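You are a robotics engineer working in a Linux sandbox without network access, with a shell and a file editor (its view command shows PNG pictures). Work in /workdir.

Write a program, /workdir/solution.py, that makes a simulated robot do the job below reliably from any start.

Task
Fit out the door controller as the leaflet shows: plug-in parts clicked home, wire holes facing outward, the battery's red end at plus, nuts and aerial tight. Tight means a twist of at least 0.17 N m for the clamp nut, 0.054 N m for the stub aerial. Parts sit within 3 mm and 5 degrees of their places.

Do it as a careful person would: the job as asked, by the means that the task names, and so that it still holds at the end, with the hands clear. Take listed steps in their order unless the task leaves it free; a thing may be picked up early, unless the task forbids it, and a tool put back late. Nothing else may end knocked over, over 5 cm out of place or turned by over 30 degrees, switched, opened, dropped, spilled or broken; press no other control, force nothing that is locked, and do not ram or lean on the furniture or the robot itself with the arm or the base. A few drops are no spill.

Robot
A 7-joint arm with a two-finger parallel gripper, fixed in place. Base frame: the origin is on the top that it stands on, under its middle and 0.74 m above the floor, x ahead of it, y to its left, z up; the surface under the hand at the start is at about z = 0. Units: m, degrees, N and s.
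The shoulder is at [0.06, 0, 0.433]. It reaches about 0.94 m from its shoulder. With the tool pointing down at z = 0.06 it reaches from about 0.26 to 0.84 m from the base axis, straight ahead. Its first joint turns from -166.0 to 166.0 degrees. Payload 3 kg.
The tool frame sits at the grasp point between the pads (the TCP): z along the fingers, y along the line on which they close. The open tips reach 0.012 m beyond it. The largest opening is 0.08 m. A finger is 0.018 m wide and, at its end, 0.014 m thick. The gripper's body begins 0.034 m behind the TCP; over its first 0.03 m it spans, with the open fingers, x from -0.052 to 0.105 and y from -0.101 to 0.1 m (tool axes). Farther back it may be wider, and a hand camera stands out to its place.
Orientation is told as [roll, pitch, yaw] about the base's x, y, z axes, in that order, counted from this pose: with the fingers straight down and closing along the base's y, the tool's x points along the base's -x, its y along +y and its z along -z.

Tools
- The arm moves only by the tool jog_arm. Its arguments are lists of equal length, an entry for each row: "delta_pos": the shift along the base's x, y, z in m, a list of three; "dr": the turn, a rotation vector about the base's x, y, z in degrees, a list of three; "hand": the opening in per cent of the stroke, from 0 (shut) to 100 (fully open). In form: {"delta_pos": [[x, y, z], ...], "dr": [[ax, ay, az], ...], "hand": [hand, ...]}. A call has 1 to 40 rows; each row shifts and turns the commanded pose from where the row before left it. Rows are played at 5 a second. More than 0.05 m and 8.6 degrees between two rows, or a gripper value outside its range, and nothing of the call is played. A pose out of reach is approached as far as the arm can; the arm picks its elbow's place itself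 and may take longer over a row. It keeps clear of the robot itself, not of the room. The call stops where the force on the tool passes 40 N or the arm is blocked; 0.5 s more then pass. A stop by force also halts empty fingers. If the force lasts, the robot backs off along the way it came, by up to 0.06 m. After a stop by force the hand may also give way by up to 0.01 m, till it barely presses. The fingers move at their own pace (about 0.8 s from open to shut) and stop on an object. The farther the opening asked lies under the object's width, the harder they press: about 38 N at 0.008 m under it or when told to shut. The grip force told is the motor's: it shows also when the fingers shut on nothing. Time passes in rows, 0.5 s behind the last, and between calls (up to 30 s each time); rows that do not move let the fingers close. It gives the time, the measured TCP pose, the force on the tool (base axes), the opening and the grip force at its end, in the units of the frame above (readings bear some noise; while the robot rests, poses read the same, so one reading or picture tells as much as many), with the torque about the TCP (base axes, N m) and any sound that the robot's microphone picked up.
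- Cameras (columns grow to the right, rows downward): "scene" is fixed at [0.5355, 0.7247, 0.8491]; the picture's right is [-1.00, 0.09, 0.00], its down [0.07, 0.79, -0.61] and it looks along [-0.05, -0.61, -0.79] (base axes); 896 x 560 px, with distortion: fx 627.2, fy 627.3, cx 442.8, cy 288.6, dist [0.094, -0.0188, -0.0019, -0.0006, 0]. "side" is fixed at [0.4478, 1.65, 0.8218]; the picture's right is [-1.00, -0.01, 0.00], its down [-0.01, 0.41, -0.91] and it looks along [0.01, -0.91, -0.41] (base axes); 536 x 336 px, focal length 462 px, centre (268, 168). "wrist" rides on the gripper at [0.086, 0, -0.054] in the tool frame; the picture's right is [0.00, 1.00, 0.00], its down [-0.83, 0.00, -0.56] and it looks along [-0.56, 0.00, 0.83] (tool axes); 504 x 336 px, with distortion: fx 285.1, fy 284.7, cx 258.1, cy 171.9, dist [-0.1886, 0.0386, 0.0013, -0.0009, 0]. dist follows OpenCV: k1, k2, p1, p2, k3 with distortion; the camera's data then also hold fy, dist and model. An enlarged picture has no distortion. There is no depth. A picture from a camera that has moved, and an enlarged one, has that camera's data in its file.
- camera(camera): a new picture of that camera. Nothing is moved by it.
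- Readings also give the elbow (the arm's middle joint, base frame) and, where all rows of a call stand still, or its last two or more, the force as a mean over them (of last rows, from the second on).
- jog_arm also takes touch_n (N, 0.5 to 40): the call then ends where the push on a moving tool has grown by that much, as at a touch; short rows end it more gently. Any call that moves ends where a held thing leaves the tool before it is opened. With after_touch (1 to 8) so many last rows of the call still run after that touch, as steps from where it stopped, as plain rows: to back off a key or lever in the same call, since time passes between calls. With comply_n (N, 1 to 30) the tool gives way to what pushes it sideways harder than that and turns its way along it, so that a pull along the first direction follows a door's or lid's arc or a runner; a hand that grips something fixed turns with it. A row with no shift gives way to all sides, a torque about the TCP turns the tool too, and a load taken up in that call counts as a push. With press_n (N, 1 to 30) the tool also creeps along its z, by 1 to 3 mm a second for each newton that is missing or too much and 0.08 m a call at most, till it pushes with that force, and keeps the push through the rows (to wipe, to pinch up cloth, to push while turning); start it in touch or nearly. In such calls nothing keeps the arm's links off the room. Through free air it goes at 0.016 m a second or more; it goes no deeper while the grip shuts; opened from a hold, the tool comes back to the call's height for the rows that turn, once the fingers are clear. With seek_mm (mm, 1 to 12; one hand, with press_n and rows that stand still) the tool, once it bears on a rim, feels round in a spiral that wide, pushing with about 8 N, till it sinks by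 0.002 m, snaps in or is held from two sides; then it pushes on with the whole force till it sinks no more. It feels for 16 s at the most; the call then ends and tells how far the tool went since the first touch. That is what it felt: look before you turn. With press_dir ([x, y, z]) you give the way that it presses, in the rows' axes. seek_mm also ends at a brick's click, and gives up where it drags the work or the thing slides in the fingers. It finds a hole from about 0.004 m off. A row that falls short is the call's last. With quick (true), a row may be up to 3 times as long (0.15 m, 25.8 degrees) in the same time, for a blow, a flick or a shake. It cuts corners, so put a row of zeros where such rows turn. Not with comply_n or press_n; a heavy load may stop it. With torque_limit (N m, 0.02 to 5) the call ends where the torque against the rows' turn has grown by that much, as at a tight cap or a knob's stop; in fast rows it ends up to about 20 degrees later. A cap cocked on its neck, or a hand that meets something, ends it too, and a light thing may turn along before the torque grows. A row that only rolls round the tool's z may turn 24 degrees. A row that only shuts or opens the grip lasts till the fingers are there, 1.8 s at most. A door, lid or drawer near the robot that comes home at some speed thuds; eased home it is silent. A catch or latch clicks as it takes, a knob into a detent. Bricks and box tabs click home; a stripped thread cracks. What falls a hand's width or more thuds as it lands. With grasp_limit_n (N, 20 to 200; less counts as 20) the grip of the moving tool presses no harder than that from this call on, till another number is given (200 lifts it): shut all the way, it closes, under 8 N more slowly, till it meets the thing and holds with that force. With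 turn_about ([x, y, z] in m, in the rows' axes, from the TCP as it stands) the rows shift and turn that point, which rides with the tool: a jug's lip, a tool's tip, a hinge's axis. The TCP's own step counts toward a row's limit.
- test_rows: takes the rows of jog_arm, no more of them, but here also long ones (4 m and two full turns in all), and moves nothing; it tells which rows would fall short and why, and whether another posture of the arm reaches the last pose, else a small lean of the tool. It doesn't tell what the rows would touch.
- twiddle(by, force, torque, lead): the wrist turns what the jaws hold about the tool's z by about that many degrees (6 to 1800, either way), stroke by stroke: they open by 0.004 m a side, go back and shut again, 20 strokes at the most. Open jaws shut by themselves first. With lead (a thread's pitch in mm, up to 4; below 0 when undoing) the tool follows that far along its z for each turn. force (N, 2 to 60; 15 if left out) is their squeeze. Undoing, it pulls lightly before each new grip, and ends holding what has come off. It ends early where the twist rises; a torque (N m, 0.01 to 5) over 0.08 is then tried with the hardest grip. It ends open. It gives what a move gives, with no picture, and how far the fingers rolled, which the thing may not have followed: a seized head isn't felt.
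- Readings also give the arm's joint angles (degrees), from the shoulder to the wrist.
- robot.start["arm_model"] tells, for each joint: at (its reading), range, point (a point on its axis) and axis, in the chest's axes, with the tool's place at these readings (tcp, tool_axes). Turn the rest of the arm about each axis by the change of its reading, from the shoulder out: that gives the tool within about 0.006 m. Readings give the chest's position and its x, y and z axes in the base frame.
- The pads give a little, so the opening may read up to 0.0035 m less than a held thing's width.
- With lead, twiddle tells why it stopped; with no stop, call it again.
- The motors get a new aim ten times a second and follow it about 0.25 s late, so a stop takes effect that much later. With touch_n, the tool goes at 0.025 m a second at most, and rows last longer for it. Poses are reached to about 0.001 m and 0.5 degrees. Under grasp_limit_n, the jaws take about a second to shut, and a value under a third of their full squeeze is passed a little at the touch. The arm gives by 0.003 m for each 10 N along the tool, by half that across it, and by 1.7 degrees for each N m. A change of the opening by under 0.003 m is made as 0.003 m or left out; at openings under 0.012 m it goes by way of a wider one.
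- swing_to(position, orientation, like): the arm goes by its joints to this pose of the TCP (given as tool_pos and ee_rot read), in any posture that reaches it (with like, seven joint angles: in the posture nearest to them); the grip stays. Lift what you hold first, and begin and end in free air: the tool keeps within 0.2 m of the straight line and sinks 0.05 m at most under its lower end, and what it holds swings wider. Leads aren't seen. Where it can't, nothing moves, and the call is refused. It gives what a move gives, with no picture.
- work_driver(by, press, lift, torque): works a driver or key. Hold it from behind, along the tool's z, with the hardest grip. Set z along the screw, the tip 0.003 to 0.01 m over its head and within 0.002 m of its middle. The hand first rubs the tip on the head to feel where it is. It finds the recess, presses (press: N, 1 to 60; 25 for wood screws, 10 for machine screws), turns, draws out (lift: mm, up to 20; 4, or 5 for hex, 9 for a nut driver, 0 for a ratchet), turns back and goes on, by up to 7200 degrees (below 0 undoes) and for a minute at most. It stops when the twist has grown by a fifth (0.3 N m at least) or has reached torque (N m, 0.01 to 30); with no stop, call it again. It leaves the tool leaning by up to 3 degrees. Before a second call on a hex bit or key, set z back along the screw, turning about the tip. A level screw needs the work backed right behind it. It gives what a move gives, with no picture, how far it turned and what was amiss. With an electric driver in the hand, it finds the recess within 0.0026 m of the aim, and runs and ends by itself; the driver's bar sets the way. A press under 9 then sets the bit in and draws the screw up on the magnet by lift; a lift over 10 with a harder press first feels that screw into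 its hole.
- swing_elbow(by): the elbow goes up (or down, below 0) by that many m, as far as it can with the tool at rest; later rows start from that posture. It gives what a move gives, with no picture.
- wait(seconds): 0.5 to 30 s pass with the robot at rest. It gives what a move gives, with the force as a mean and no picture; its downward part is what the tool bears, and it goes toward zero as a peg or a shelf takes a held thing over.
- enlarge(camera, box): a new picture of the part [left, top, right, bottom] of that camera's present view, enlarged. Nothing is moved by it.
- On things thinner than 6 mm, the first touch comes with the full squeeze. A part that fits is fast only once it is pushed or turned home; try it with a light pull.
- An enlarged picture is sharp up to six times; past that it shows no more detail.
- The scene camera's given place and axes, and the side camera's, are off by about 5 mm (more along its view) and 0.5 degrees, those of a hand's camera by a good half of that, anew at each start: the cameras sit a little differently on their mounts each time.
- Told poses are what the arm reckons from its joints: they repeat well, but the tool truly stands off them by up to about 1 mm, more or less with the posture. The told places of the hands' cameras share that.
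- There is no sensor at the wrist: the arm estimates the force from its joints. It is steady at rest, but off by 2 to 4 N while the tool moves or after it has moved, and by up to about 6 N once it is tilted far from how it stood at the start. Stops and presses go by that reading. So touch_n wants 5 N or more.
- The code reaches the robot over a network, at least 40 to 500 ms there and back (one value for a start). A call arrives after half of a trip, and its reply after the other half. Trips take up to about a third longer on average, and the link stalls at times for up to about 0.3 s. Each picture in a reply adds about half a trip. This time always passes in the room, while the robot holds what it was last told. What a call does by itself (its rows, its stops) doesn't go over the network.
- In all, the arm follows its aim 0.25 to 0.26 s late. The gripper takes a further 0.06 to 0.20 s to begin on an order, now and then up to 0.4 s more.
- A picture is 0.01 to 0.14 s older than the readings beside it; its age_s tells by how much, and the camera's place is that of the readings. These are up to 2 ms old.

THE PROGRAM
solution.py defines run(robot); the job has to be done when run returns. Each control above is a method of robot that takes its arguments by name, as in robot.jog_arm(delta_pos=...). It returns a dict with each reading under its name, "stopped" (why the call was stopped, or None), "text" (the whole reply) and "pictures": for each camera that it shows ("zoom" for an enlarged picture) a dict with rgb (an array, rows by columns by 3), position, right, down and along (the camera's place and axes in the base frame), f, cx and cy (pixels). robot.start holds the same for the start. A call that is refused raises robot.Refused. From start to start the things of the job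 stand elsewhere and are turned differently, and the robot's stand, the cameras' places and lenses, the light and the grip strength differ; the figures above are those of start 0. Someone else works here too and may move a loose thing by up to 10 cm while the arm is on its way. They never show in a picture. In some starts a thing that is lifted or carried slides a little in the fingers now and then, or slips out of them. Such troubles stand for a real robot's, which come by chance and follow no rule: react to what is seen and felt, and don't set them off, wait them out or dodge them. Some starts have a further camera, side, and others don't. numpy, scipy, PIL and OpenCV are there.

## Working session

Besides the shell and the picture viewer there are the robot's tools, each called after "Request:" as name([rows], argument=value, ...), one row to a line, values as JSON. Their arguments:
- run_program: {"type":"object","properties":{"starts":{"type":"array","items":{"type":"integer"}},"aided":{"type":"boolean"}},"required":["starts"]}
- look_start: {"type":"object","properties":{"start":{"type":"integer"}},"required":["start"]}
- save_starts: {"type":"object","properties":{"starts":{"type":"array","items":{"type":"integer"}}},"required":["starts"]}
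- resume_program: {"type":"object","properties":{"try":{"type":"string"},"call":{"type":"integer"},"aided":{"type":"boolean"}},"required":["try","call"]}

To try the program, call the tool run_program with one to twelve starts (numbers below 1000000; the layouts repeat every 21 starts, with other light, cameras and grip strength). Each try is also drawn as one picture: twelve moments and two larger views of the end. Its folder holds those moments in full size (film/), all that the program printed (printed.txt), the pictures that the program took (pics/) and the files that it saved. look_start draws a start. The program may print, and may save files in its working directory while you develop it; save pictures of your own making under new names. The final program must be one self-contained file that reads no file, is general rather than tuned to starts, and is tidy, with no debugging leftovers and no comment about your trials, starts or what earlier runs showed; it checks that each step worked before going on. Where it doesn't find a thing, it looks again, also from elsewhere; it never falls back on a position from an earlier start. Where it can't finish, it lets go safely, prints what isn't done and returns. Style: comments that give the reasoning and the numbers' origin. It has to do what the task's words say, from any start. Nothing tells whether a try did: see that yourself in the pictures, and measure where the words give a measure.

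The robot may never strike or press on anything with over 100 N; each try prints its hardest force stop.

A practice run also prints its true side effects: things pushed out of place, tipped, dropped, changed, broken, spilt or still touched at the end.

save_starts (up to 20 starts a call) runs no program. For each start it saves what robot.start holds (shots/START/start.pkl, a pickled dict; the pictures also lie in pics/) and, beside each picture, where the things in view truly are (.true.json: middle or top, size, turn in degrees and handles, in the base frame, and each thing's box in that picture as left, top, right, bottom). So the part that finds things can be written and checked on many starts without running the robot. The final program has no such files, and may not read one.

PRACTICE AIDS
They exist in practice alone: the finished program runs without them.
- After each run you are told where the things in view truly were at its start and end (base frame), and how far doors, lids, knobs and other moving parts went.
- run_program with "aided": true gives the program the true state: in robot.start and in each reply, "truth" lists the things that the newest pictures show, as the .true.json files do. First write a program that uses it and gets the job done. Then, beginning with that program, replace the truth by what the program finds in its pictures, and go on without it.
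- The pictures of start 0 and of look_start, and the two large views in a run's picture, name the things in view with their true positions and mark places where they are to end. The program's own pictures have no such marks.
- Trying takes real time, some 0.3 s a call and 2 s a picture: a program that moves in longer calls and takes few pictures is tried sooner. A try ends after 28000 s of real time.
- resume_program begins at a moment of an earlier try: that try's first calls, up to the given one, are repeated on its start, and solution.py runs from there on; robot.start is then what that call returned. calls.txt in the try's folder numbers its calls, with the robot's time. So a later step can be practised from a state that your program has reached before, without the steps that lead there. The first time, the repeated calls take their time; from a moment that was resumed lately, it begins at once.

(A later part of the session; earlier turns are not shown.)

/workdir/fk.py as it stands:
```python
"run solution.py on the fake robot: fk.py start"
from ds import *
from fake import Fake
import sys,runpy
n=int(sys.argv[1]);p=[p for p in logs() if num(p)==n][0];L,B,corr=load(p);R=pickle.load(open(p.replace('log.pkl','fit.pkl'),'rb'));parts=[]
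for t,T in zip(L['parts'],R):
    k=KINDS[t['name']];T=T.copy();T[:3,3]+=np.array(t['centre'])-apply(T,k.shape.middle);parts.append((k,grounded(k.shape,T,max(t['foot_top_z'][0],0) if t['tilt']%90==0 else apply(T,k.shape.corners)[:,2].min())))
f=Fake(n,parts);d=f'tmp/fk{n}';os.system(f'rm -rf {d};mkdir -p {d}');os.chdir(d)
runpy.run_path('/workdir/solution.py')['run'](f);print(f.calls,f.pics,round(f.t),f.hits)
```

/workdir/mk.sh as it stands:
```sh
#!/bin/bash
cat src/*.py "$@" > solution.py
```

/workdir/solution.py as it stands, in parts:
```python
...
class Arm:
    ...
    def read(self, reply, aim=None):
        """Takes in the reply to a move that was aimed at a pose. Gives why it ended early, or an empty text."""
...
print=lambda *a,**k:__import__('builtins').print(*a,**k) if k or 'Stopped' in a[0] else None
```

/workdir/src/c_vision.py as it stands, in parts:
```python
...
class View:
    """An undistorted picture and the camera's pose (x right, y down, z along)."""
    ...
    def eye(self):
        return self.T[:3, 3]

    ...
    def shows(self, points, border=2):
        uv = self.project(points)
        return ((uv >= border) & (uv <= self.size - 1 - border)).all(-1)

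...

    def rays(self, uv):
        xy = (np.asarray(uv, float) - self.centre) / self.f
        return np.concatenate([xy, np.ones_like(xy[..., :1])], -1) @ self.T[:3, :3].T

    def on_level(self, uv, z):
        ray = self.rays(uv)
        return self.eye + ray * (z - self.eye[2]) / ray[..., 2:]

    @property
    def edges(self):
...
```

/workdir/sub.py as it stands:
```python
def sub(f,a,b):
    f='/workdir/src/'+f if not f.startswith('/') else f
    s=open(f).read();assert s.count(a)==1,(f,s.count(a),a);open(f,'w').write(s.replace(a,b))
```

```bash
cd /workdir; cat src/g_board.py; sed -n 1,151p src/b_models.py
```

```text
# ---------------------------------------------------------------- finding the board and truing the camera

def outline(view, points):
    """The filled outline of a convex body in a picture, ready for cv2 with four bits after the point."""
    return cv2.convexHull((view.project(points).clip(-3000, 3000) * 16).astype(np.int32))


def uncovered(view):
    """The pixels that the fingers leave free."""
    free = np.ones(view.rgb.shape[:2], np.uint8)
    for shape, T in view.blockers:
        cv2.fillConvexPoly(free, outline(view, apply(T, shape.middle + 1.08 * (shape.corners - shape.middle))), 0, shift=4)
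    return free


def sample(view, image, points):
    """The values of an image, laid over the view's picture, at a grid of points; zero outside it."""
    uv = view.project(points).astype(np.float32)
    return cv2.remap(image, uv[..., 0], uv[..., 1], cv2.INTER_LINEAR)


def tones(rgb):
    """Brightness and greenness, as logarithms so that light and colour cast only add a constant."""
    r, g, b = np.moveaxis(np.log(np.asarray(rgb, np.float32) + 0.03), -1, 0)
    return np.stack([(r + g + b) / 3, 3 * (g - (r + b) / 2)], -1)


def match_board(views, guess, cell, half_size, search, turns):
    """The board's pose whose plan, drawn from above, best matches the views. Gives it and the correlation."""
    half = (np.array(half_size) / cell).astype(int)
    plan = np.empty((*(8 * half[::-1]), 3), np.float32)
    plan[:] = COLOURS['mat']
    for piece in sorted(BOARD.pieces + CHASSIS.pieces, key=lambda p: p.high[2]):
        corners = cv2.convexHull(((piece.corners[:, :2] / cell + half) * 4 * 16 - 8).astype(np.int32))
        cv2.fillConvexPoly(plan, corners, COLOURS[piece.paint], shift=4)
    plan = tones(cv2.resize(plan, tuple(2 * half), interpolation=cv2.INTER_AREA))
    n = int(search / cell) + half.max()
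    grid = np.stack([*np.meshgrid(*[(np.arange(-n, n) + 0.5) * cell] * 2), np.full((2 * n, 2 * n), 0.016)], -1)
    grid, total, weight = apply(guess, grid), 0, 1e-9
    for view in views:
        steepness = unit(view.eye - grid)[..., 2:].astype(np.float32)
        share = steepness ** 8 * sample(view, uncovered(view), grid)[..., None]
        smooth = cv2.GaussianBlur(view.rgb, (0, 0), max(0.4 * cell * view.f / view.eye[2], 0.5))
        total, weight = total + share * sample(view, smooth, grid) / 255, weight + share
    top, found = tones(total / weight + 0.4 * (weight < 1e-8)), []
    for angle in turns:
        turned = cv2.warpAffine(top, cv2.getRotationMatrix2D((n - 0.5, n - 0.5), float(angle), 1), (2 * n, 2 * n), borderMode=cv2.BORDER_REPLICATE)
        _, score, _, corner = cv2.minMaxLoc(cv2.matchTemplate(turned, plan, cv2.TM_CCOEFF_NORMED))
        found.append((score, angle, *((corner + half - n) * cell)))
    score, angle, x, y = max(found)
    return guess @ pose(R=turn(Z, angle)) @ pose((x, y, 0)), score


def level(T):
    """The nearest pose with z straight up."""
    return pose(T[:3, 3], turn(Z, np.degrees(np.arctan2(T[1, 0] - T[0, 1], T[0, 0] + T[1, 1]))))


def calibrate(T, stations, correction, joints):
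    """Fits the chassis' pose and the wrist camera's true place on its mount together.

    Each station is a posture and the views from it; the stations differ in tilt and roll.
    """
    # The camera is told to be off by some 3 mm and 0.3 degrees; the chassis lies level.
    # The joints' zeros are unknowns too: 0.08 degrees on each makes the 1 mm that the tool is told to be off by.
    known = np.r_[np.full(3, 1 / 0.004), np.full(3, 1 / 0.006), 0, 0, 0, 1 / 0.001, 1 / 0.001, 0, np.full(7, 1 / 0.0014)] ** 2
    # However well a picture fits, the model of the chassis is good to about 0.15 mm and 0.08 degrees only.
    wobble = np.diag(np.repeat([0.00015, 0.0014], 3) ** 2)
    for sigmas in ((5, 4, 3, 3, 2, 2, 2, 1.4, 1.4, 1, 1, 0.7), (2, 1.4, 1, 1, 0.7, 0.7, 0.5, 0.5), (0.7, 0.5, 0.5, 0.4, 0.3, 0.3, 0.25)):
        terms = []
        for q, views in stations:
            told = views[0].told
            for view in views:
                view.T = view.told @ correction
            seen, info = refine(CHASSIS, T, views, sigmas, (T, belief(15, 1.0, 5.0)))
            # Moving the camera is, to the picture, moving the chassis the other way.
            G = np.hstack([-np.kron(np.eye(2), told[:3, :3]), np.eye(6), -joints.leverage(q, T)])
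            G[:3, 3:6] = np.cross(T[:3, 3] - views[0].eye, told[:3, :3].T).T
            terms.append((G, np.linalg.solve(np.eye(6) + info @ wobble, info), difference(seen, T)))
        trust = np.ones(len(stations))
        for _ in range(6):
            A = np.diag(known) + sum(w * G.T @ W @ G for w, (G, W, _) in zip(trust, terms))
            b = sum(w * G.T @ W @ d for w, (G, W, d) in zip(trust, terms))
            step = np.linalg.solve(A, b - known * np.r_[difference(correction, pose()), difference(T, level(T)), np.zeros(7)])
            # A station whose fit went astray loses its say.
            trust = np.array([1 / (1 + (d - G @ step) @ W @ (d - G @ step) / 20) for G, W, d in terms])
        # The chassis is kept where the arm, as it reckons its own pose, finds it on average.
        correction, T = nudged(correction, step[:6]), nudged(T, np.mean([G[:, 6:] @ step[6:] for G, _, _ in terms], 0))
    return level(T), correction


def agreement(shape, T, view, sigma, blockers=()):
    """The length of the shape's edges in sight, and how much of it the picture shows within sigma (mm)."""
    index = shape.visible(T, view, blockers)
    if len(index) < 4:
        return np.zeros(2)
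    found, offset, _, length = match(shape, T, view, index, sigma * MM)
    return np.array([length.sum(), (np.minimum(found / 0.6, length) * np.exp(-0.5 * (offset / (1.5 * sigma * MM)) ** 2)).sum()])


def find_board(arm):
    """Looks round from high up, then at the chassis. Gives the board's pose to a few mm, and the views."""
    # The leaflet, 0.27 m high, is the tallest thing on the table; till it is found it may be anywhere.
    room = Room(arm.joints, (0.35, 0), [(PEDESTAL, pose())], lid=0.27)
    arm.asked = STROKE
    arm.slide(shifted(arm.aim, Z * max(0.4 - arm.T[2, 3], 0)), 0.2)
    wide = []
    for bearings, reach in (((0, -55, 55), 0.42), ((25, -25, -80, 80), 0.52)):
        for bearing in bearings:
            T = pose(arm.joints.shoulder * [1, 1, 0], turn(Z, bearing)) @ pose((reach, 0, 0.47), turn(Y, 20) @ DOWN)
            arm.travel(room, T, room.reach(T[None], arm.q)[0][0])
            wide.append(arm.enlarge(np.zeros(2), arm.frame))
        board, _ = match_board(wide, pose((0.35, 0, 0)), 6 * MM, (0.42, 0.18), 0.5, range(0, 360, 3))
        middle = apply(board, [0, 0, 0.02])
        if arm.look_at(room, middle, 0.4, steepest=20) or arm.look_at(room, middle, 0.4):
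            board, score = match_board([arm.photo(middle, 0.13)], board, 1.5 * MM, (0.15, 0.09), 0.04, np.arange(-5, 5.1, 0.5))
            # The chassis' plan correlates by about 0.8 with its picture, and by far less with anything else.
            if score > 0.55:
                return board, wide + [arm.enlarge(np.zeros(2), arm.frame)]
    raise Trouble('the chassis is not to be seen')


# ---------------------------------------------------------------- what the things look like
#
# All sizes are in mm, measured from enlarged pictures. A part's origin is the middle of its underside, z up.
# The board's frame has its origin on the table under the middle of the chassis, x along the board towards the
# battery tray and y towards the leaflet; "outward" for the wire holes is -y, and the tray's plus label is at +y.

BOARD_TOP, PLATE_TOP, PCB_TOP, BATTERY_TOP = 8.0, 12.0, 19.6, 52.0
HALF_TURN, FLIP = pose(R=turn(Z, 180)), pose(np.array([0, 0, 10]) * MM, turn(X, 180))


class Kind:
    """One sort of part: its shape, how it can be held and how it is fixed.

    grips lists the axes that the jaws may close along, each with the block that they take (size x, size y, from z,
    to z); on a round part that is a narrow strip, since a pad touches it along a line.
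    same lists the turns that leave the part as it was; rests lists the directions that can point up when it lies still.
    """

    def __init__(self, name, pieces, paint, fixing, grips, same, rests):
        self.name, self.shape, self.paint, self.fixing = name, Shape(pieces), paint, fixing
        self.grips, self.same, self.rests = grips, same, rests
        self.pale = np.ptp(COLOURS[paint]) < 0.1


def both_ways(*block):
    return [(X, block), (Y, block)]


def plug(paint, ways):
    pieces = [box(0, 0, 7.5 * ways, 16, 8.4, 24.4, paint, 1), box(0, 0, 7.5 * ways, 9, 0, 8.4, paint, 1)]
    for x in 7.5 * (np.arange(ways) - (ways - 1) / 2):
        pieces += [box(x, -8, 5.7, 0.4, 11.3, 19.5, 'black'), lathe(x, 2.1, [(2.1, 24.4), (2.1, 25.05)], 'tin', 12)]
    return Kind(f'{paint} plug', pieces, paint, 'click', both_ways(7.5 * ways, 16, 8.4, 24.4), [pose()], (Z, Y, -Y, X, -X, -Z))


def fuse(paint):
    pieces = [box(0, 0, 19, 6.1, 8, 21, paint, 1)] + [box(x, 0, 4.6, 1.4, 0, 8, 'tin', 0.3) for x in (-4.65, 4.65)]
    return Kind(f'{paint} fuse', pieces, paint, 'click', both_ways(19, 6.1, 8, 21), TWO_WAYS, (Z, Y, X, -Z))


TWO_WAYS = [pose(), HALF_TURN]
ALL_ROUND = [pose(R=turn(Z, a)) for a in range(0, 360, 15)]
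RED_FUSE, PURPLE_FUSE = fuse('red'), fuse('purple')
GREY_PLUG, BLUE_PLUG, GREEN_PLUG, ORANGE_PLUG = plug('grey', 5), plug('blue', 3), plug('green', 4), plug('orange', 2)
RELAY = Kind('relay', [box(0, 0, 28, 21, 0, 8, 'black', 1), box(0, 0, 28, 21, 8, 32, 'yellow', 1)],
             'yellow', 'click', both_ways(28, 21, 8, 32), TWO_WAYS, (Z, Y, X, -Z))
RADIO = Kind('radio module',
             [box(0, 0, 34, 12, 0, 8, 'black', 1), box(0, 0, 40, 26, 8, 9.6, 'red', 0.3), box(0, 0, 38, 25, 9.6, 18.7, 'tin', 1)],
             'tin', 'click', both_ways(40, 26, 8, 18.7), TWO_WAYS, (Z, -Z, Y, X))
CARD = Kind('speech card',
            [box(0, 0, 44, 1.6, 0, 31.6, 'navy', 0.55)] + [box(x, 0, 16.2, 5.2, 12.4, 26.8, 'black', 0.7) for x in (-10.4, 10.4)],
            'navy', 'click', [(Y, (37, 5.2, 12.4, 26.8)), (X, (44, 1.6, 15, 30))], TWO_WAYS, (Z, Y))
BATTERY = Kind('battery',
               [box(0, 0, 43, 97, 0, 46, 'dark', 1), box(0, 0, 43, 97, 46, BATTERY_TOP, 'black', 1),
                box(0, 36, 34, 20, 52, 52.2, 'red'), box(0, -36, 34, 20, 52, 52.2, 'grey')]
               + [box(0, y, 6, 10, 52, 55, 'tin', 0.5) for y in (-36, 36)],
               # Counted from 6 mm up, the steps between grasps keep the pads' edges out of the groove under the lid.
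               'black', 'lay', [(X, (43, 97, 6, BATTERY_TOP)), (Z, (43, 97, 0, BATTERY_TOP))], [pose()], (Z, X, -X, Y, -Y, -Z))
CLAMP = Kind('battery clamp',
             [box(0, 0, 90, 20, 0, 10, 'white')] + [lathe(x, 0, [(3.75, -0.05), (3.75, 10.05)], 'black', 16) for x in (-35, 35)],
             'white', 'lay', [(Y, (90, 20, 0, 10)), (Z, (90, 20, 0, 10))], TWO_WAYS + [FLIP, FLIP @ HALF_TURN], (Z, Y, X))
NUT = Kind('clamp nut', [lathe(0, 0, [(11.6, 5), (11.6, 15.5)], 'brass', 24), lathe(0, 0, [(7, 0), (7, 5)], 'brass', 24),
                         lathe(0, 0, [(3.2, -0.05), (3.2, 0)], 'black', 16)],
           'brass', 'screw', [(X, (23.2, 6, 5, 15.5))], ALL_ROUND, (Z, Y, -Z))
AERIAL = Kind('stub aerial',
              [lathe(0, 0, [(7, 0), (7, 10)], 'brass', 24), lathe(0, 0, [(7, 10), (7, 30), (4.6, 37)], 'black', 24),
               lathe(0, 0, [(4.6, 37), (4.6, 61.4), (3, 65)], 'black', 24)],
              'black', 'screw', [(X, (9.2, 6, 37, 62))], ALL_ROUND, (Z, Y))

# The leaflet's steps in their order: the part, where its origin ends up, and how far above that it first meets its seat.
STEPS = [(RED_FUSE, (18, -8, PCB_TOP), 7.7), (PURPLE_FUSE, (-20, -8, PCB_TOP), 7.7),
         (GREY_PLUG, (13.25, -56, PCB_TOP), 7.8), (BLUE_PLUG, (-35.75, -56, PCB_TOP), 7.8),
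         (GREEN_PLUG, (-81, -56, PCB_TOP), 7.8), (ORANGE_PLUG, (-122.5, -56, PCB_TOP), 7.8),
         (RELAY, (-114, -8, PCB_TOP), 6.6), (RELAY, (-68, -8, PCB_TOP), 6.6),
         (RADIO, (-43, 50, PCB_TOP), 7.8), (CARD, (-105, 50, PCB_TOP), 7.7),
         (BATTERY, (90, 0, PLATE_TOP), 14.0), (CLAMP, (90, 0, PLATE_TOP + BATTERY_TOP), 20.0),
         (NUT, (55, 0, 74.0), 10.0), (NUT, (125, 0, 74.0), 10.0), (AERIAL, (17, 52, 25.7), 7.3)]


def chassis_pieces():
    pieces = [box(0, 0, 280, 160, BOARD_TOP, PLATE_TOP, 'steel'), box(-48, 0, 176, 146, 18, PCB_TOP, 'pcb')]
    pieces += [box(0, y, 280, 2, PLATE_TOP, 18, 'steel') for y in (-79, 79)]
    # The print on the circuit board: chips with their white outlines, fixing holes, and the fuses' colour marks.
    for x, y, side in ((-90, 22, 13), (-30, 19, 9), (-55, -34, 7), (0, -32, 7)):
        pieces += [box(x, y, side + 2.3, side + 2.3, PCB_TOP, 19.65, 'white'), box(x, y, side, side, PCB_TOP, 19.7, 'black')]
    for x, y in itertools.product((-132, 36), (-69, 69)):
        pieces += [lathe(x, y, [(r, PCB_TOP), (r, z)], paint, 16) for r, z, paint in ((2.8, 19.65, 'brass'), (1.75, 19.7, 'black'))]
    pieces += [box(x, -17, 16.2, 4.2, PCB_TOP, 19.65, paint) for x, paint in ((-20, 'purple'), (18, 'red'))]
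    pieces += [box(90, y, 30, 16, PLATE_TOP, 12.3, paint) for y, paint in ((64, 'red'), (-64, 'black'))]
    # Each socket is 0.3 mm wider on every side than what goes into it.
    for x, y, size_x, size_y, wall, top, paint in (
            (-122.5, -56, 15.6, 9.6, 2.2, 27.4, 'orange'), (-81, -56, 30.6, 9.6, 2.2, 27.4, 'green'),
            (-35.75, -56, 23.1, 9.6, 2.2, 27.4, 'blue'), (13.25, -56, 38.1, 9.6, 2.2, 27.4, 'grey'),
            (-114, -8, 28.6, 21.6, 2.2, 26.2, 'black'), (-68, -8, 28.6, 21.6, 2.2, 26.2, 'black'),
            (-20, -8, 15.1, 2.3, 3.1, 27.3, 'black'), (18, -8, 15.1, 2.3, 3.1, 27.3, 'black'),
            (-105, 50, 44.6, 2.2, 3.2, 27.3, 'white'), (-43, 50, 34.6, 12.6, 2.2, 27.4, 'black')):
        pieces += pocket(x, y, size_x, size_y, wall, PCB_TOP, top, 1.0, paint)
    pieces += pocket(90, 0, 44.4, 98.4, 3, PLATE_TOP, 26, 2.0, 'black')
    pieces += [lathe(x, 0, [(3, PLATE_TOP), (3, 82.5), (1.7, 84)], 'steel') for x in (55, 125)]
    return pieces + [lathe(17, 52, [(5.6, PCB_TOP), (5.6, 25.7)], 'brass', 6), lathe(17, 52, [(2.9, 25.7), (2.9, 31.5), (1.7, 33)], 'brass')]


# The nests on the kit board: what belongs in each, its place, its inner size and the height of its rim.
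NESTS = [(RELAY, -345, 95, 29.2, 22.2, 13.3), (RELAY, -270, 95, 29.2, 22.2, 13.3), (BLUE_PLUG, -345, 5, 23.7, 10.2, 13.3),
         (ORANGE_PLUG, -260, 5, 16.2, 10.2, 13.3), (GREEN_PLUG, -345, -55, 31.2, 10.2, 13.3),
         (GREY_PLUG, -260, -55, 38.7, 10.2, 13.3), (RADIO, 200, 100, 35.2, 13.2, 13.3), (PURPLE_FUSE, -195, 5, 15.0, 2.2, 15.3),
         (RED_FUSE, -195, -55, 15.0, 2.2, 15.3), (CARD, -190, 95, 44.6, 2.2, 15.3)]


def board_pieces():
    """The kit board with its label, its empty nests and the stops at the chassis' corners."""
    pieces = [box(0, 20, 800, 270, 0, BOARD_TOP, 'board'), box(-347, -103.5, 96, 14, BOARD_TOP, 8.05, 'dark')]
    for _, x, y, size_x, size_y, top in NESTS:
        pieces += pocket(x, y, size_x, size_y, 3.2, BOARD_TOP, top, 0.3, 'dark')
    for sx, sy in itertools.product((-1, 1), repeat=2):
        pieces += [box(sx * 145, sy * 74, 8, 30, BOARD_TOP, 18, 'dark', 1), box(sx * 134, sy * 85, 30, 8, BOARD_TOP, 18, 'dark', 1)]
    return pieces


CHASSIS = Shape(chassis_pieces(), 3 * MM)
BOARD = Shape(board_pieces(), 3 * MM)
# A sheet that leans back on its foot; the origin is the middle of its lower edge.
LEAFLET = Shape([Piece(np.array([(x, y, z) for x in (-210, 210) for y, z in ((0, 0), (150, 265), (193, 0))], float), 'board')], 6 * MM)
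# The slab that carries the arm, and the post on it (base frame).
PEDESTAL = Shape([box(-26, 43, 347, 348, 70, 102, 'black'), lathe(-145, 160, [(45, 102), (45, 1200)], 'black', 8)], 20 * MM)

# The hand in the tool's frame. Camera axes are columns: right, down, along.
CAMERA = pose((0.086, 0, -0.054), np.array([[0, 1, 0], [-0.8264, 0, -0.5631], [-0.5631, 0, 0.8264]]).T)
HAND = Shape([Piece(np.array([(sx * x, sy * 102, z) for x, z in ((17, -34), (22, -64), (32, -100), (32, -126))
                              for sx in (-1, 1) for sy in (-1, 1)], float), 'white'),
              box(-41, 0, 22, 32, -80, -44, 'black'),
              Piece(11.8 * CORNERS @ CAMERA[:3, :3].T + [91.3, 0, -64.3], 'black'),
              Piece(np.vstack([5 * CORNERS + [85, 0, -68], 5 * CORNERS + [25, 0, -100]]), 'black')], 20 * MM)
# The finger on the +y side, its pad at y = 0.
FINGER = Shape([Piece(np.array([(s * x, y, z) for s in (-1, 1) for x, y, z in (
    (9, 0, 12), (9, 14, 12), (9, 0, -7), (10.5, 27, -26), (10.5, 27, -36), (10.5, 8, -36))], float), 'black')], 20 * MM)
# The arm's last link, a plain cylinder behind the hand.
FLANGE = lathe(0, 0, [(50, -270), (50, -105)], 'white', 16)
# Points all over the hand. A stud can pass between those of the coarse set, unless it is given a wide margin.
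HAND_SKIN, HAND_FINE = (np.vstack([piece.rim(spacing * MM) for piece, spacing in zip(HAND.pieces + [FLANGE], spacings)])
                        for spacings in ((14, 9, 9, 9, 22), (7, 7, 7, 7, 14)))
HAND_OUTLINE = np.vstack([HAND.pieces[0].rim(0.09), HAND.pieces[1].corners[::2], HAND.pieces[2].corners])
FINGER_SKIN = FINGER.pieces[0].rim(4 * MM)


def fingers(opening, points):
    """Points of one finger, set on both fingers at this opening."""
    points = points + Y * opening / 2
    return np.vstack([points, points * [1, -1, 1]])
```

```bash
cd /workdir; cat fk.sh; ./mk.sh; python3 -m pyflakes solution.py 2>&1 | head; grep -n "print(" solution.py; grep -nE "open\(|pickle|truth|dbg|TODO|start [0-9]" solution.py | head
```

```text
#!/bin/bash
cd /workdir; export OMP_NUM_THREADS=1 OPENBLAS_NUM_THREADS=1; ./mk.sh dbg.py $EXTRA
for n in "$@"; do (timeout 1500 python3 fk.py $n 2>&1 | tail -5) & done; wait
python3.13: No module named pyflakes
2511:                print(f'{part.kind.name}: {trouble}')
2539:        print(f'Stopped: {trouble!r}')
2543:    print('Not done: ' + ', '.join(missing) if missing else 'All parts are fitted.')
```

```bash
cd /workdir; python3 - <<'E'
import ast,collections,re
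s=open('solution.py').read()
t=ast.parse(s)
defs=set()
for n in ast.walk(t):
    if isinstance(n,(ast.FunctionDef,ast.ClassDef)): defs.add(n.name)
for n in t.body:
    if isinstance(n,ast.Assign):
        for x in ast.walk(n.targets[0]):
            if isinstance(x,ast.Name): defs.add(x.id)
    if isinstance(n,(ast.Import,ast.ImportFrom)):
        for a in n.names: defs.add((a.asname or a.name).split('.')[0])
for d in sorted(defs):
    if len(re.findall(r'\b'+re.escape(d)+r'\b',s))<2: print('unused',d)
print(max(len(l) for l in s.splitlines()))
E
sed -n 1,60p fk.py; sed -n 380,498p src/m_job.py; head -40 src/a_*.py | head -5; ls src
```

```text
unused on_level
167
"run solution.py on the fake robot: fk.py start"
from ds import *
from fake import Fake
import sys,runpy
n=int(sys.argv[1]);p=[p for p in logs() if num(p)==n][0];L,B,corr=load(p);R=pickle.load(open(p.replace('log.pkl','fit.pkl'),'rb'));parts=[]
for t,T in zip(L['parts'],R):
    k=KINDS[t['name']];T=T.copy();T[:3,3]+=np.array(t['centre'])-apply(T,k.shape.middle);parts.append((k,grounded(k.shape,T,max(t['foot_top_z'][0],0) if t['tilt']%90==0 else apply(T,k.shape.corners)[:,2].min())))
f=Fake(n,parts);d=f'tmp/fk{n}';os.system(f'rm -rf {d};mkdir -p {d}');os.chdir(d)
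runpy.run_path('/workdir/solution.py')['run'](f);print(f.calls,f.pics,round(f.t),f.hits)
            self.screw(seat)
        self.let_go(LEAVING)

    def choose(self, part, shunned, stops):
        """The next move for a part; where it cannot be got at, one that takes a neighbour out of the way."""
        bench = self.bench
        room, room_with, seat = bench.room([part]), bench.room(), bench.board @ part.seat
        setting = part, room, room_with, seat, stages_for(part.kind, room, bench.board, bench.open_spots(room, seat[:3, 3])), shunned
        move = plan(*setting, stops) or stops < 3 and plan(*setting, 3)
        if not move or reluctance(move.hand[None], shunned)[0] > 1:
            on_table = functools.partial(bench.on_plan, bench.table)
            move = snatch(part, room, room_with, shunned) or drag(part, room, room_with, on_table, shunned) or move
        if move:
            return part, move
        loose = [other for other in bench.parts if other.T is not None and not (other.fitted or other.screwed or other is part)]
        for other in sorted(loose, key=lambda other: np.linalg.norm(other.middle - part.middle))[:3]:
            move = np.linalg.norm(other.middle - part.middle) < 0.13 and snatch(other, bench.room([other]), room_with, shunned)
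            if move:
                return other, move
        part.lose(part.middle)
        raise Stuck('there is no way to take the part')

    def recover(self, trouble):
        """Gets the hand free and empty after trouble: what it holds is laid down, never let fall."""
        arm = self.arm
        for attempt in range(4):
            try:
                if self.hold and isinstance(trouble, Slipped):
                    self.hold.part.lose(arm.T[:3, 3])
                    arm.load, self.hold = np.zeros((0, 3)), None
                    self.loose = 0
                if self.hold is None:
                    if arm.asked == 0:
                        arm.jaws(self.loose)
                    arm.rise(self.transit(), 0.02)
                elif self.hold.fast:
                    self.let_go(LEAVING)
                elif attempt < 2 and 'held back' not in str(trouble):
                    self.put()
                else:
                    arm.sink(shifted(arm.aim, -Z * arm.aim[2, 3]), 6)
                    arm.slide(shifted(arm.aim, Z * 0.5 * MM))
                    self.let_go(LEAVING)
                return
            except (Trouble, arm.robot.Refused) as more:
                trouble = more

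    def fit(self, part):
        """Brings one part to its seat, whatever happens to it on the way."""
        bench, shunned, stops, troubles, shaken = self.bench, [], 3, [], False
        for _ in range(16):
            try:
                if shaken:
                    shaken = False
                    bench.check_board()
                if part.fitted or part.T is None and not (bench.find_again(part) or self.uncover(part)):
                    return
                beside, above, angle = bench.off_seat(part)
                standing_in = beside < 0.0025 and above < part.entry - MM and angle < 7
                part.screwed = part.screwed if standing_in else OFF
                if standing_in and abs(above) < 0.002 and (part.screwed == TIGHT or part.kind.fixing == 'lay' and angle < 3):
                    part.T, part.fitted = bench.board @ part.seat, True
                    return
                if TIGHT > part.screwed >= self.due(part) and above < 0.004:
                    return
                taken, move = self.choose(part, shunned, stops)
                # The hand's pose counts as one to shun until the step at it has worked.
                shunned.append(move.hand)
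                if isinstance(move, Drag):
                    self.draw(part, move)
                    shunned, stops = [], 3
                    continue
                self.take(taken, move, not troubles)
                if move.goal is None:
                    self.put()
                    shunned, stops = [], 3
                    continue
                shunned[-1] = move.goal @ move.grasp
                if move.seats:
                    self.seat(move.goal, standing_in, bool(troubles))
                    shaken = part.screwed > OFF
                else:
                    self.put(move)
                    stops = max(stops - 1, 0)
                shunned.pop()
            except (Trouble, self.arm.robot.Refused) as trouble:
                print(f'{part.kind.name}: {trouble}')
                self.recover(trouble)
                stops, shaken = 3, True
                troubles.append(trouble)
                # A part that was misread may be read rightly at the next look, but hardly at the fourth.
                if sum(isinstance(earlier, Stuck) for earlier in troubles) == 3:
                    return

    def work(self):
        """Goes through the leaflet's steps; what would not go in its turn gets a second chance at the end."""
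        parts = self.bench.parts
        self.bench.take_stock()
        # The clamp goes onto the battery, and the nuts onto the clamp.
        needs = {CLAMP: BATTERY, NUT: CLAMP}
        # Each nut has two turns before the aerial's: one to get it on, one to tighten it.
        for part in 2 * (parts[:-1] + parts[-3:]):
            if not part.fitted and all(other.fitted for other in parts if other.kind is needs.get(part.kind)):
                self.fit(part)
        self.arm.rise(self.transit(), 0.2 - self.arm.T[2, 3])


def run(robot):
    job = None
    try:
        job = Job(Arm(robot))
        job.work()
    except Exception as trouble:
        # Whatever ends the job, the hand must not be left holding a part.
        print(f'Stopped: {trouble!r}')
        if job:
            job.recover(trouble)
    missing = [part.kind.name for part in job.bench.parts if not part.fitted] if job else [kind.name for kind, *_ in STEPS]
    print('Not done: ' + ', '.join(missing) if missing else 'All parts are fitted.')
import collections
import functools
import itertools

import cv2
a_geometry.py
b_models.py
c_vision.py
d_kinematics.py
e_room.py
f_arm.py
g_board.py
h_parts.py
i_table.py
j_bench.py
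k_plan.py
m_job.py
```

```bash
cd /workdir; grep -ln on_level *.py | head -20; sed -n 1,379p src/m_job.py
```

```text
dbg.py
solution.py
t7.py


# ---------------------------------------------------------------- handling the parts

def judge(kind, T, view, white, things):
    """A function that tells for poses near T the share of a part's edges that a view shows. Paint is no help in the hand's shade."""
    sheet = Sheet(view, white, things, kind.shape, apply(T, kind.shape.middle))
    sheet.blur(0.4)
    return lambda U: sheet.shares(sheet.probes(U, things), U)[0]


class Hold:
    """A part between the pads, and its pose T in the tool's frame.

    One picture tells little about the distance from the camera, so T comes from where the part lay when it was
    taken. Later pictures are only compared with the first one, to see whether it has slid since.
    """

    def __init__(self, bench, part, squarely):
        arm = self.arm = bench.arm
        self.bench, self.part, self.kind, self.width, self.seen = bench, part, part.kind, arm.opening, None
        # Whether the part may be fast in its seat, and so must not be lifted.
        self.fast = part.screwed > OFF
        shape, lay = self.kind.shape, inv(arm.T) @ part.T
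        # Shutting has turned the part's faces to the pads and centred it between them.
        across = pose(R=upright(Y))
        self.T = inv(across) @ righted(self.kind, across @ lay)
        self.T[1, 3] -= apply(self.T, shape.middle)[1]
        arm.load = np.vstack([apply(T, np.vstack([shape.corners[::3], shape.skin[0][::5]])) for T in (lay, self.T)])
        if squarely:
            view = self.photo()
            self.T = self.fit(view, self.T, (0.3, 0.3, 0.3, 0.7, 0.7, 0.7), (1, 0.8, 0.6, 0.4, 0.3, 0.3))
            self.seen = self.fit(view, self.T, (1, 0.3, 1, 1, 2, 1), (0.6, 0.4, 0.3, 0.25, 0.2, 0.2))

    @property
    def grasp(self):
        return inv(self.T)

    @property
    def things(self):
        return self.bench.fixed() + self.bench.others([self.part])

    def photo(self):
        return self.arm.photo(apply(self.arm.T @ self.T, self.kind.shape.middle), self.kind.shape.radius + 0.008)

    def fit(self, view, T, doubt=(2, 0.3, 2, 1, 6, 1), sigmas=(1.5, 1.2, 1, 0.8, 0.6, 0.4, 0.3, 0.25, 0.2, 0.2)):
        """doubt is in mm and degrees, in the tool's axes: the pads fix the part across the jaws, along them it can slide and turn."""
        tool = self.arm.T
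        axes = np.kron(np.eye(2), tool[:3, :3])
        prior = axes @ np.diag((np.array(doubt) * np.repeat([MM, np.pi / 180], 3)) ** -2.0) @ axes.T
        return inv(tool) @ refine(self.kind.shape, tool @ T, [view], sigmas, (tool @ T, prior), self.things)[0]

    def check(self):
        """Looks whether the part has slid between the pads, and follows it. Tells whether its pose is known."""
        if self.seen is None:
            return False
        view, tool = self.photo(), self.arm.T
        share = judge(self.kind, tool @ self.seen, view, self.bench.white, self.things)
        edges = share(tool @ self.seen)
        # A part that sits still shows 0.6 of its edges or more. It slides the way of gravity, or turns between the pads.
        down = unit(-tool[2, :3] * [1, 0, 1])
        starts = itertools.product((0, 3, 6), (0, -12, 12)) if edges < 0.6 else [(0, 0)]
        tries = [self.fit(view, pose(down * slid * MM, turn(Y, angle)) @ self.seen) for slid, angle in starts]
        better = [share(tool @ T) for T in tries]
        # Other light alone moves the fit by up to 1 mm, from one edge of a bevel to the other, but gains little by it.
        if max(better) > edges + 0.12:
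            seen, edges = tries[np.argmax(better)], max(better)
            self.T, self.seen = seen @ inv(self.seen) @ self.T, seen
        return edges >= 0.3


class Job:
    """The leaflet's steps, each made of looking, taking, turning the part over where needed, and fitting it."""

    # Places to try where a part misses its seat (mm): along the camera's view, which is the least sure, and across it.
    PECKS = ((0, 0), (1.5, 0), (-1.5, 0), (0, 1.3), (0, -1.3), (3, 0), (-3, 0))
    # Within this height of its home, a plug-in part is past its socket's bevelled rim.
    MOUTH = 0.005
    # The least twist that the task counts as tight (N m), and the thread's pitch (mm).
    THREADS = {NUT: (0.17, 1.0), AERIAL: (0.054, 0.7)}

    def __init__(self, arm):
        self.arm, self.bench, self.hold = arm, Bench(arm), None
        # The opening that the jaws last shut from, and so can go back to.
        self.loose = STROKE

    def transit(self):
        return self.bench.transit([self.hold.part] if self.hold else [])

    def hover(self, T):
        """Goes to a place straight above the TCP pose T, in a posture from which the arm can sink to it."""
        arm, room = self.arm, self.transit()
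        height = max(0.03, arm.headroom(room, T))
        if not any(arm.travel(room, shifted(T, Z * height), q) for q in self.bench.room().approach(T, height, arm.q)):
            raise Trouble('no way for the arm')

    def come_down(self, T, force=8):
        """Sideways till the hand is over T, then down to it. Gives the height that is left."""
        over = shifted(T, Z * (self.arm.aim[2, 3] - T[2, 3]))
        if self.arm.slide(over, 0.04):
            raise Trouble(f'stopped: {self.arm.stopped}')
        return self.arm.sink(T, force)

    def look_again(self, part, views, wary):
        """Checks with one more picture that the part lies as it did, and refines its pose."""
        bench, kind = self.bench, part.kind
        things = bench.fixed() + bench.others([part])
        views.append(self.arm.photo(part.middle, kind.shape.radius + 0.01))
        prior = np.diag(np.r_[2 * MM, 2 * MM, 0.4 * MM, np.radians([0.8, 0.8, 3])] ** -2.0)
        T = refine(kind.shape, part.T, views, (1.5, 1.2, 1, 0.8, 0.6, 0.5, 0.4, 0.3, 0.3), (part.T, prior), things)[0]
        # A low camera may have a neighbour in its way.
        in_sight = len(kind.shape.visible(T, views[-1], things)) > 0.5 * len(kind.shape.visible(T, views[-1]))
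        # A part in its place shows half of its edges or more, the dark and thin card a third.
        if in_sight and judge(kind, T, views[-1], bench.white, things)(T) < (0.4 if wary and kind is not CARD else 0.22):
            part.lose(part.middle)
            raise Trouble('the part is not where it was')
        nest = bench.nest(part) if kind is CARD else None
        if nest is not None:
            # Seen edge on, the card shows its place along its length and its height to 2 mm; its nest shows them to 0.5 mm.
            nest = bench.as_seen(nest, BOARD, views, bench.others())
            T = shifted(T, nest[:3, :3] @ (-apply(inv(nest), T[:3, 3]) * [1, 0, 1]))
        part.T = T

    def centre(self, part, move):
        """Shuts the jaws on a nut crosswise, if there is room. Once taken it is then on the tool's axis, and turns without wobbling."""
        arm, hand, room = self.arm, self.arm.aim, self.bench.room([part])
        for sense in (1, -1):
            turns = np.outer(sense * np.arange(0, 91, 10), np.eye(7)[6])
            sweep = hand @ np.array([pose(R=R) for R in spin(2, turns[:, 6])])
            if (arm.joints.low[6] + 8 < arm.q[6] + 90 * sense < arm.joints.high[6] - 8 and room.arm_gap(arm.q + turns).min() > 0.008
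                    and np.isfinite(crowding(room, sweep, move.width, move.opening)).all()):
                if not arm.slide(sweep[-1], touch_n=10):
                    arm.jaws(move.width - 0.003)
                    arm.jaws(move.opening)
                arm.slide(hand)
                part.T = shifted(part.T, (hand[:3, 3] - part.middle) * [1, 1, 0])
                return

    def take(self, part, move, wary):
        """Shuts the jaws on the part. Unless wary, a poor likeness in the last pictures is enough."""
        arm, kind, views = self.arm, part.kind, []
        arm.jaws(move.opening)
        self.hover(move.hand)
        # From here on the part is described in the same way as the move does.
        part.T = planned = move.hand @ inv(move.grasp)
        self.look_again(part, views, wary)
        change = level(part.T @ inv(planned))[:3, :3]
        shift = (part.middle - apply(planned, kind.shape.middle)) * [1, 1, 0]
        left = self.come_down(pose(move.hand[:3, 3] + shift, change @ move.hand[:3, :3]), 7)
        if arm.stopped:
            arm.slide(shifted(arm.aim, Z * 0.5 * MM))
        if left > 0.003:
            part.lose(part.middle)
            raise Trouble('the fingers met something above the part')
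        self.look_again(part, views, wary)
        if kind is NUT and move.seats and not part.screwed and part.T[2, 2] > 0.998:
            self.centre(part, move)
        self.loose = move.opening
        arm.jaws(0)
        # The pads' give makes the opening read up to 3.5 mm less than the part is wide.
        least, most = (move.width, move.width + 0.002) if move.goal is not None else (kind.shape.size.min(), move.opening - 0.002)
        if not max(least - 0.004, 0.002) < arm.opening < most:
            part.lose(part.middle)
            raise Trouble('the jaws missed the part')
        self.hold = Hold(self.bench, part, move.goal is not None)
        part.lose(part.middle)

    def let_go(self, slack):
        """Opens the jaws a little, and rises clear."""
        arm, hold = self.arm, self.hold
        arm.load, self.hold = np.zeros((0, 3)), None
        hold.part.lose(apply(arm.T @ hold.T, hold.kind.shape.middle))
        if hold.part.fitted:
            hold.part.T = self.bench.board @ hold.part.seat
        arm.jaws(max(spread(hold.width + MM, slack), arm.asked))
        arm.rise(self.bench.room([hold.part], hold.part.last[2] + hold.kind.shape.size.max() / 2 - 0.015), 0.02)

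    def parking(self):
        """A TCP pose that sets the part on open ground about as it is held, and the ground's height."""
        arm, room = self.arm, self.bench.room()
        lean = np.degrees(np.arcsin(arm.T[2, 0]))
        points = np.vstack([fingers(arm.opening, FINGER.corners) + MM * Z, arm.load])
        hands, grounds, costs = [], [], []
        for (rank, spot), share, yaw in itertools.product(enumerate(self.bench.open_spots(room, arm.T[:3, 3])), (1, 0.6, 0.3, 0), range(0, 360, 30)):
            R = spin(2, yaw) @ spin(1, lean * share) @ DOWN
            hands.append(pose(spot - Z * (points @ R[2]).min(), R))
            grounds.append(spot[2])
            costs.append(0.1 * rank + abs(lean) * (1 - share) / 30)
        hands = np.array(hands)
        costs += crowding(room, hands, arm.opening, spread(arm.opening, TAKING)) + room.reach(hands, arm.q)[1]
        return hands[costs.argmin()], grounds[costs.argmin()]

    def put(self, move=None):
        """Lays the part on open ground, as the move has it or else just as it is held, and looks how it has settled."""
        arm, hold = self.arm, self.hold
        shape = hold.kind.shape
        arm.rise(self.transit(), 0.02)
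        T, ground = (move.goal @ move.grasp, apply(move.goal, shape.corners)[:, 2].min()) if move else self.parking()
        self.hover(T)
        doubt = 0.008
        if move and hold.check():
            # If the part has turned between the pads, the hand makes up for as much of that as the table lets it.
            room, hand = self.bench.room(), T
            error = np.degrees(difference(move.goal, hand @ hold.T)[3:] @ hand[:3, 1])
            for R in [turn(hand[:3, 1], error * share) for share in (1, 0.6, 0.3, 0)] + [upright(-hand[:3, 2])]:
                T = grounded(shape, pose(hand[:3, 3], R @ hand[:3, :3]) @ hold.T, ground) @ hold.grasp
                if np.isfinite(crowding(room, shifted(T, Z * MM)[None], hold.width, spread(hold.width, TAKING))[0]):
                    break
            doubt = 0.003
        left = self.come_down(shifted(T, Z * doubt), 6) + doubt
        if not arm.stopped:
            left = arm.sink(shifted(T, -Z * doubt), 5, 0.008) - doubt
        if left > doubt + 0.003:
            self.bench.avoid(apply(arm.T @ hold.T, shape.middle))
            raise Trouble('something is in the way of the part')
        arm.slide(shifted(arm.aim, Z * 0.4 * MM))
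        self.let_go(TAKING)
        self.bench.study(hold.part, hold.part.last, 0.015)

    def draw(self, part, move):
        """Draws a part along under one finger's tip, and looks where it has got to."""
        arm = self.arm
        arm.jaws(move.opening)
        self.hover(move.hand)
        self.look_again(part, [], False)
        part.lose(part.middle)
        if abs(self.come_down(shifted(move.hand, -Z * 0.003), 6) - 0.003) > 0.0025:
            raise Trouble('the finger did not meet the part')
        # 2 mm deeper than the touch, the finger presses with about 7 N.
        arm.slide(shifted(arm.aim, -Z * 0.002))
        start = arm.aim
        arm.slide(shifted(start, move.way), 0.02, touch_n=PULL)
        part.lose(part.last + (arm.aim - start)[:3, 3])
        arm.slide(shifted(arm.aim, Z * 0.01))
        self.bench.study(part, part.last, 0.02)

    def uncover(self, part):
        """Folds back the rim of a cloth where metal peeps out of it, and looks there. Tells whether the part is found."""
        arm, bench = self.arm, self.bench
        grid, plan = apply(bench.board, CELLS), peeping(bench.glances)
        for _ in range(3):
            plan *= (bench.heap > 0.008) & (bench.heap < 0.04) & ndimage.binary_erosion(bench.table, disc(0.04))
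            # A fuse's blade makes about 0.2 on this plan, a cloth's hem up to 0.1.
            if plan.max() < 0.08:
                break
            spot = grid.reshape(-1, 3)[plan.argmax()]
            move = peel(spot, bench.room(), bench.bare.with_things(bench.others()), functools.partial(bench.on_plan, bench.heap))
            plan *= np.linalg.norm(grid - spot, axis=-1) > 0.03
            if move:
                hand, way = move
                self.loose = PINCH
                arm.jaws(PINCH)
                self.hover(hand)
                self.come_down(hand, 6)
                arm.jaws(0)
                if arm.lift(0.08):
                    arm.slide(shifted(arm.aim, way), touch_n=PULL)
                arm.sink(shifted(arm.aim, Z * (hand[2, 3] + 0.015 - arm.aim[2, 3])), 6)
                arm.jaws(PINCH)
                arm.rise(self.transit(), 0.08)
                glances = bench.look_over(spot)
                if glances:
                    bench.note_cloth(spot, glances)
                if bench.search(part, glances, 3) or bench.study(part, spot * [1, 1, 0.5], 0.02):
                    return True
                plan = np.maximum(plan, peeping(glances))
        return False

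    def line_up(self, seat):
        """Brings the part close over its seat, and measures both from there. Gives the seat as seen."""
        arm, bench, hold = self.arm, self.bench, self.hold
        arm.rise(self.transit(), 0.02)
        self.hover(seat @ hold.grasp)
        self.check_hold(seat)
        if self.come_down(shifted(seat @ hold.grasp, Z * (hold.part.entry + 0.008))) > 0.003:
            raise Trouble('something is in the way of the part')
        self.check_hold(seat)
        views = [arm.photo(seat[:3, 3], radius) for radius in (0.03, 0.07)]
        return bench.as_seen(seat, CHASSIS, views, bench.others() + [(hold.kind.shape, arm.T @ hold.T)])

    def check_hold(self, seat):
        """Makes sure that the part, as it is held now, can still go into its seat."""
        hold, room = self.hold, self.bench.room()
        known = hold.check()
        T = shifted(seat @ hold.grasp, Z * 0.002)[None]
        free = np.isfinite(crowding(room, T, hold.width, spread(hold.width, LEAVING - MM)) + room.reach(T)[1])[0]
        on_axis = hold.T[2, 2] < -np.cos(np.radians(3)) and np.hypot(*hold.grasp[:2, 3]) < 1.5 * MM
        if not (known and free and (on_axis or hold.kind.fixing != 'screw')):
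            raise Trouble('the part has slid too far between the pads')

    def push_home(self, T, firmly):
        """Pushes the part down till the hand is at T. Tells whether it is home, or a nut or the aerial on its thread."""
        arm, part = self.arm, self.hold.part
        if part.kind.fixing == 'screw':
            # On its thread's tip a part stands 4 mm lower than on the stud's top.
            return arm.push(T, 6) < part.entry - 0.0027
        if part.kind.fixing == 'lay':
            left = arm.push(T, 10)
            return left < 0.002 or left < part.entry - 0.002 and arm.push(T, 20) < 0.002
        arm.clicked = False
        for force in (14, 24, 34, 45):
            clicked, left = arm.clicked, arm.push(T, force)
            # The click can come 2 mm before the end, and then one more push follows it.
            if clicked or arm.clicked and left < 0.8 * MM:
                break
            # Only a part that has found the socket's mouth gets the full force; on the rim that would turn it between the pads.
            if not arm.clicked and (left > part.entry + 0.002 or force > 20 and left > self.MOUTH and not firmly):
                break
        return arm.clicked

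    def enter(self, seat, firmly):
        """Gets the part home or onto its thread, trying round about where it misses. Gives the seat as felt."""
        arm, hold = self.arm, self.hold
        for along, across in self.PECKS:
            side = unit((seat @ hold.grasp)[:3, 1] * [1, 1, 0])
            tried = shifted(seat, (along * np.cross(Z, side) + across * side) * MM)
            home = tried @ hold.grasp
            arm.slide(shifted(home, Z * max(arm.aim[2, 3] - home[2, 3], hold.part.entry + 0.002)), touch_n=10)
            if self.push_home(home, firmly and not along and not across):
                return tried
            jammed = hold.kind.fixing == 'click' and arm.T[2, 3] - home[2, 3] < self.MOUTH
            out = max(home[2, 3] + hold.part.entry, arm.T[2, 3]) + 0.003
            # Anywhere else the card would fall flat, so it is left standing in its slot to be taken afresh.
            if jammed and hold.kind is CARD or not arm.lift(out - arm.aim[2, 3]):
                self.let_go(LEAVING)
                raise Trouble('the part is stuck')
            if jammed:
                raise Trouble('the part has given way between the pads')
            self.check_hold(seat)
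        raise Trouble('the part does not go in')

    def due(self, part):
        """How far to screw a part on for now.

        A nut that bears on one end of the clamp tips it over the battery's edge, off the other stud's thread or hard
        against the other nut. So the two are done up by turns, neither more than one step ahead.
        """
        return min([TIGHT] + [other.screwed + 1 for other in self.bench.parts if other.kind is part.kind and other is not part])

    def screw(self, seat):
        """Turns the part down its thread as far as is due."""
        arm, hold, due = self.arm, self.hold, self.due(self.hold.part)
        least, pitch = self.THREADS[hold.kind]
        home = seat[:3, 3] + Z * hold.grasp[2, 3]
        left, arm.load, arm.asked = arm.T[2, 3] - home[2], np.zeros((0, 3)), spread(hold.width, 0.012)
        hold.part.screwed = LOOSE
        # The hand wanders as it works, so it is set true after every two turns. Loose is about two turns short of the end.
        for _ in range(round(left / 0.002) - 1 if due == LOOSE else 6):
            # Once the fingers have rolled past the thread's end, they slip: then they grip harder, and less twist has to do.
            slipping = left < -1.5 * pitch * MM
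            torque = least * (0.47 if due < TIGHT else 1.25 if slipping else 1.55)
            reply = arm.robot.twiddle(by=720, force=40 if slipping and due == TIGHT else 20, torque=torque, lead=pitch)
            arm.read(reply)
            if arm.opening < 0.002:
                hold.part.screwed = OFF
                raise Slipped('the part fell off its thread')
            # It wanders by up to 3.5 mm with the board at rest.
            if np.hypot(*(arm.T[:2, 3] - home[:2])) > 0.0045:
                raise Trouble('the hand has wandered off, perhaps with the board')
            left -= pitch * MM * reply.get('fingers rolled', 0) / 360
            arm.slide(pose(home + Z * max(left, 0), upright(-arm.T[:3, 2]) @ arm.T[:3, :3]), touch_n=10)
            if due > LOOSE and 'rose to the torque' in reply['text'] or due == SNUG and slipping:
                hold.part.screwed = due
                break
            if reply.get('fingers rolled', 0) < 90:
                break

    def seat(self, seat, standing_in, firmly):
        """Fits the held part, which may stand in its seat already."""
        arm, hold = self.arm, self.hold
        part, screws = hold.part, hold.kind.fixing == 'screw'
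        above = (arm.T @ hold.T - seat)[2, 3]
        # One that was right down before the push has had its click already.
        if standing_in and (screws or self.push_home(shifted(arm.aim, -Z * above), True) or above < MM):
            seat = shifted(seat, (arm.T @ hold.T - seat)[:3, 3] * [1, 1, 0])
        else:
            seat = self.enter(self.line_up(seat), firmly)
        hold.fast, part.fitted = True, part.kind.fixing == 'click'
        if screws:
```

```bash
cd /workdir; grep -n on_level dbg.py | cut -c1-200; python3 - <<'E'
from sub import sub
sub('c_vision.py','''
    def on_level(self, uv, z):
        ray = self.rays(uv)
        return self.eye + ray * (z - self.eye[2]) / ray[..., 2:]
''','')
sub('a_geometry.py','''import collections
''','''"""Fits out the door controller as its leaflet shows.

Everything is measured with the wrist camera, by matching models of the things to the edges and colours in its
enlarged pictures. The program finds the chassis, trues the camera on it and takes stock of the loose parts. Then,
step by step, it takes a part, turns it over on the table where it lies the wrong way up, lines it up over its seat
and pushes it home till it clicks, lays it in, or screws it tight. Each step is checked by the jaws' opening, the
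force, the sound or a new picture; after trouble the part is looked for and taken afresh.
"""
import collections
''')
E
cat >> dbg.py <<'E'


def _on_level(self, uv, z):
    ray = self.rays(uv)
    return self.eye + ray * (z - self.eye[2]) / ray[..., 2:]


View.on_level = _on_level
E
grep -n "\.rays(" src/*.py | wc -l; ./mk.sh; ./snap.sh final1; python3 -c "import solution; print('ok')"; cp solution.py bak/solution_final1.py; md5sum solution.py
```

```text
62:    d=difference(r[0],T);c=apply(T,shape.middle) if shape is not CHASSIS else views[0].on_level(views[0].size/2,.025)
0
bak/30_142122_final1
ok
0c6e19438a55a1677a069305f25dfd84  solution.py
```

```bash
cd /workdir; python3 - <<'E'
from sub import sub
sub('c_vision.py','''
    def rays(self, uv):
        xy = (np.asarray(uv, float) - self.centre) / self.f
        return np.concatenate([xy, np.ones_like(xy[..., :1])], -1) @ self.T[:3, :3].T
''','')
E
cat >> dbg.py <<'E'


def _rays(self, uv):
    xy = (np.asarray(uv, float) - self.centre) / self.f
    return np.concatenate([xy, np.ones_like(xy[..., :1])], -1) @ self.T[:3, :3].T


View.rays = _rays
E
./mk.sh; python3 - <<'E'
import ast,re
s=open('/workdir/solution.py').read()
t=ast.parse(s)
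names={n.name for n in ast.walk(t) if isinstance(n,(ast.FunctionDef,ast.ClassDef))}
attrs={n.attr for n in ast.walk(t) if isinstance(n,ast.Attribute)}|{n.id for n in ast.walk(t) if isinstance(n,ast.Name) and isinstance(n.ctx,ast.Load)}
print([n for n in names if n not in attrs])
# attributes stored but never loaded
st={n.attr for n in ast.walk(t) if isinstance(n,ast.Attribute) and isinstance(n.ctx,ast.Store)}
ld={n.attr for n in ast.walk(t) if isinstance(n,ast.Attribute) and isinstance(n.ctx,ast.Load)}
print(st-ld)
# names loaded but never defined
import builtins
dfn=names|{n.id for n in ast.walk(t) if isinstance(n,ast.Name) and isinstance(n.ctx,ast.Store)}|{a.arg for a in ast.walk(t) if isinstance(a,ast.arg)}|set(dir(builtins))|{(a.asname or a.name).split('.')[0] for n in ast.walk(t) if isinstance(n,(ast.Import,ast.ImportFrom)) for a in n.names}|{n.name for n in ast.walk(t) if isinstance(n,ast.ExceptHandler)}
print({n.id for n in ast.walk(t) if isinstance(n,ast.Name)}-dfn)
E
grep -n "rays" solution.py | cut -c1-160; ./snap.sh final1; cp solution.py bak/solution_final1.py; md5sum solution.py
```

```text
['run', '__init__']
set()
set()
174:        # Only rays that pass through the ball round a piece need the exact test.
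504:    """Forward and inverse kinematics for arrays of postures (degrees, as the robot tells them)."""
949:        rays = [Z] + [turn(Z, a) @ turn(Y, tilt) @ Z for tilt in (20, 33, 45) if tilt <= steepest for a in range(0, 360, 30)]
950:        rays = np.array([r for r in rays if all(r @ unit(e) < np.cos(np.radians(apart_by)) for e in earlier)]).reshape(-1, 3)
955:            clear = room.in_sight(point + far * rays, round_it).sum(0)
956:            for ray in rays[clear >= max(clear.max(initial=0) - 1, 2)]:
bak/30_142136_final1
b2edbd12675201e3ff51514a75cfb335  solution.py
```

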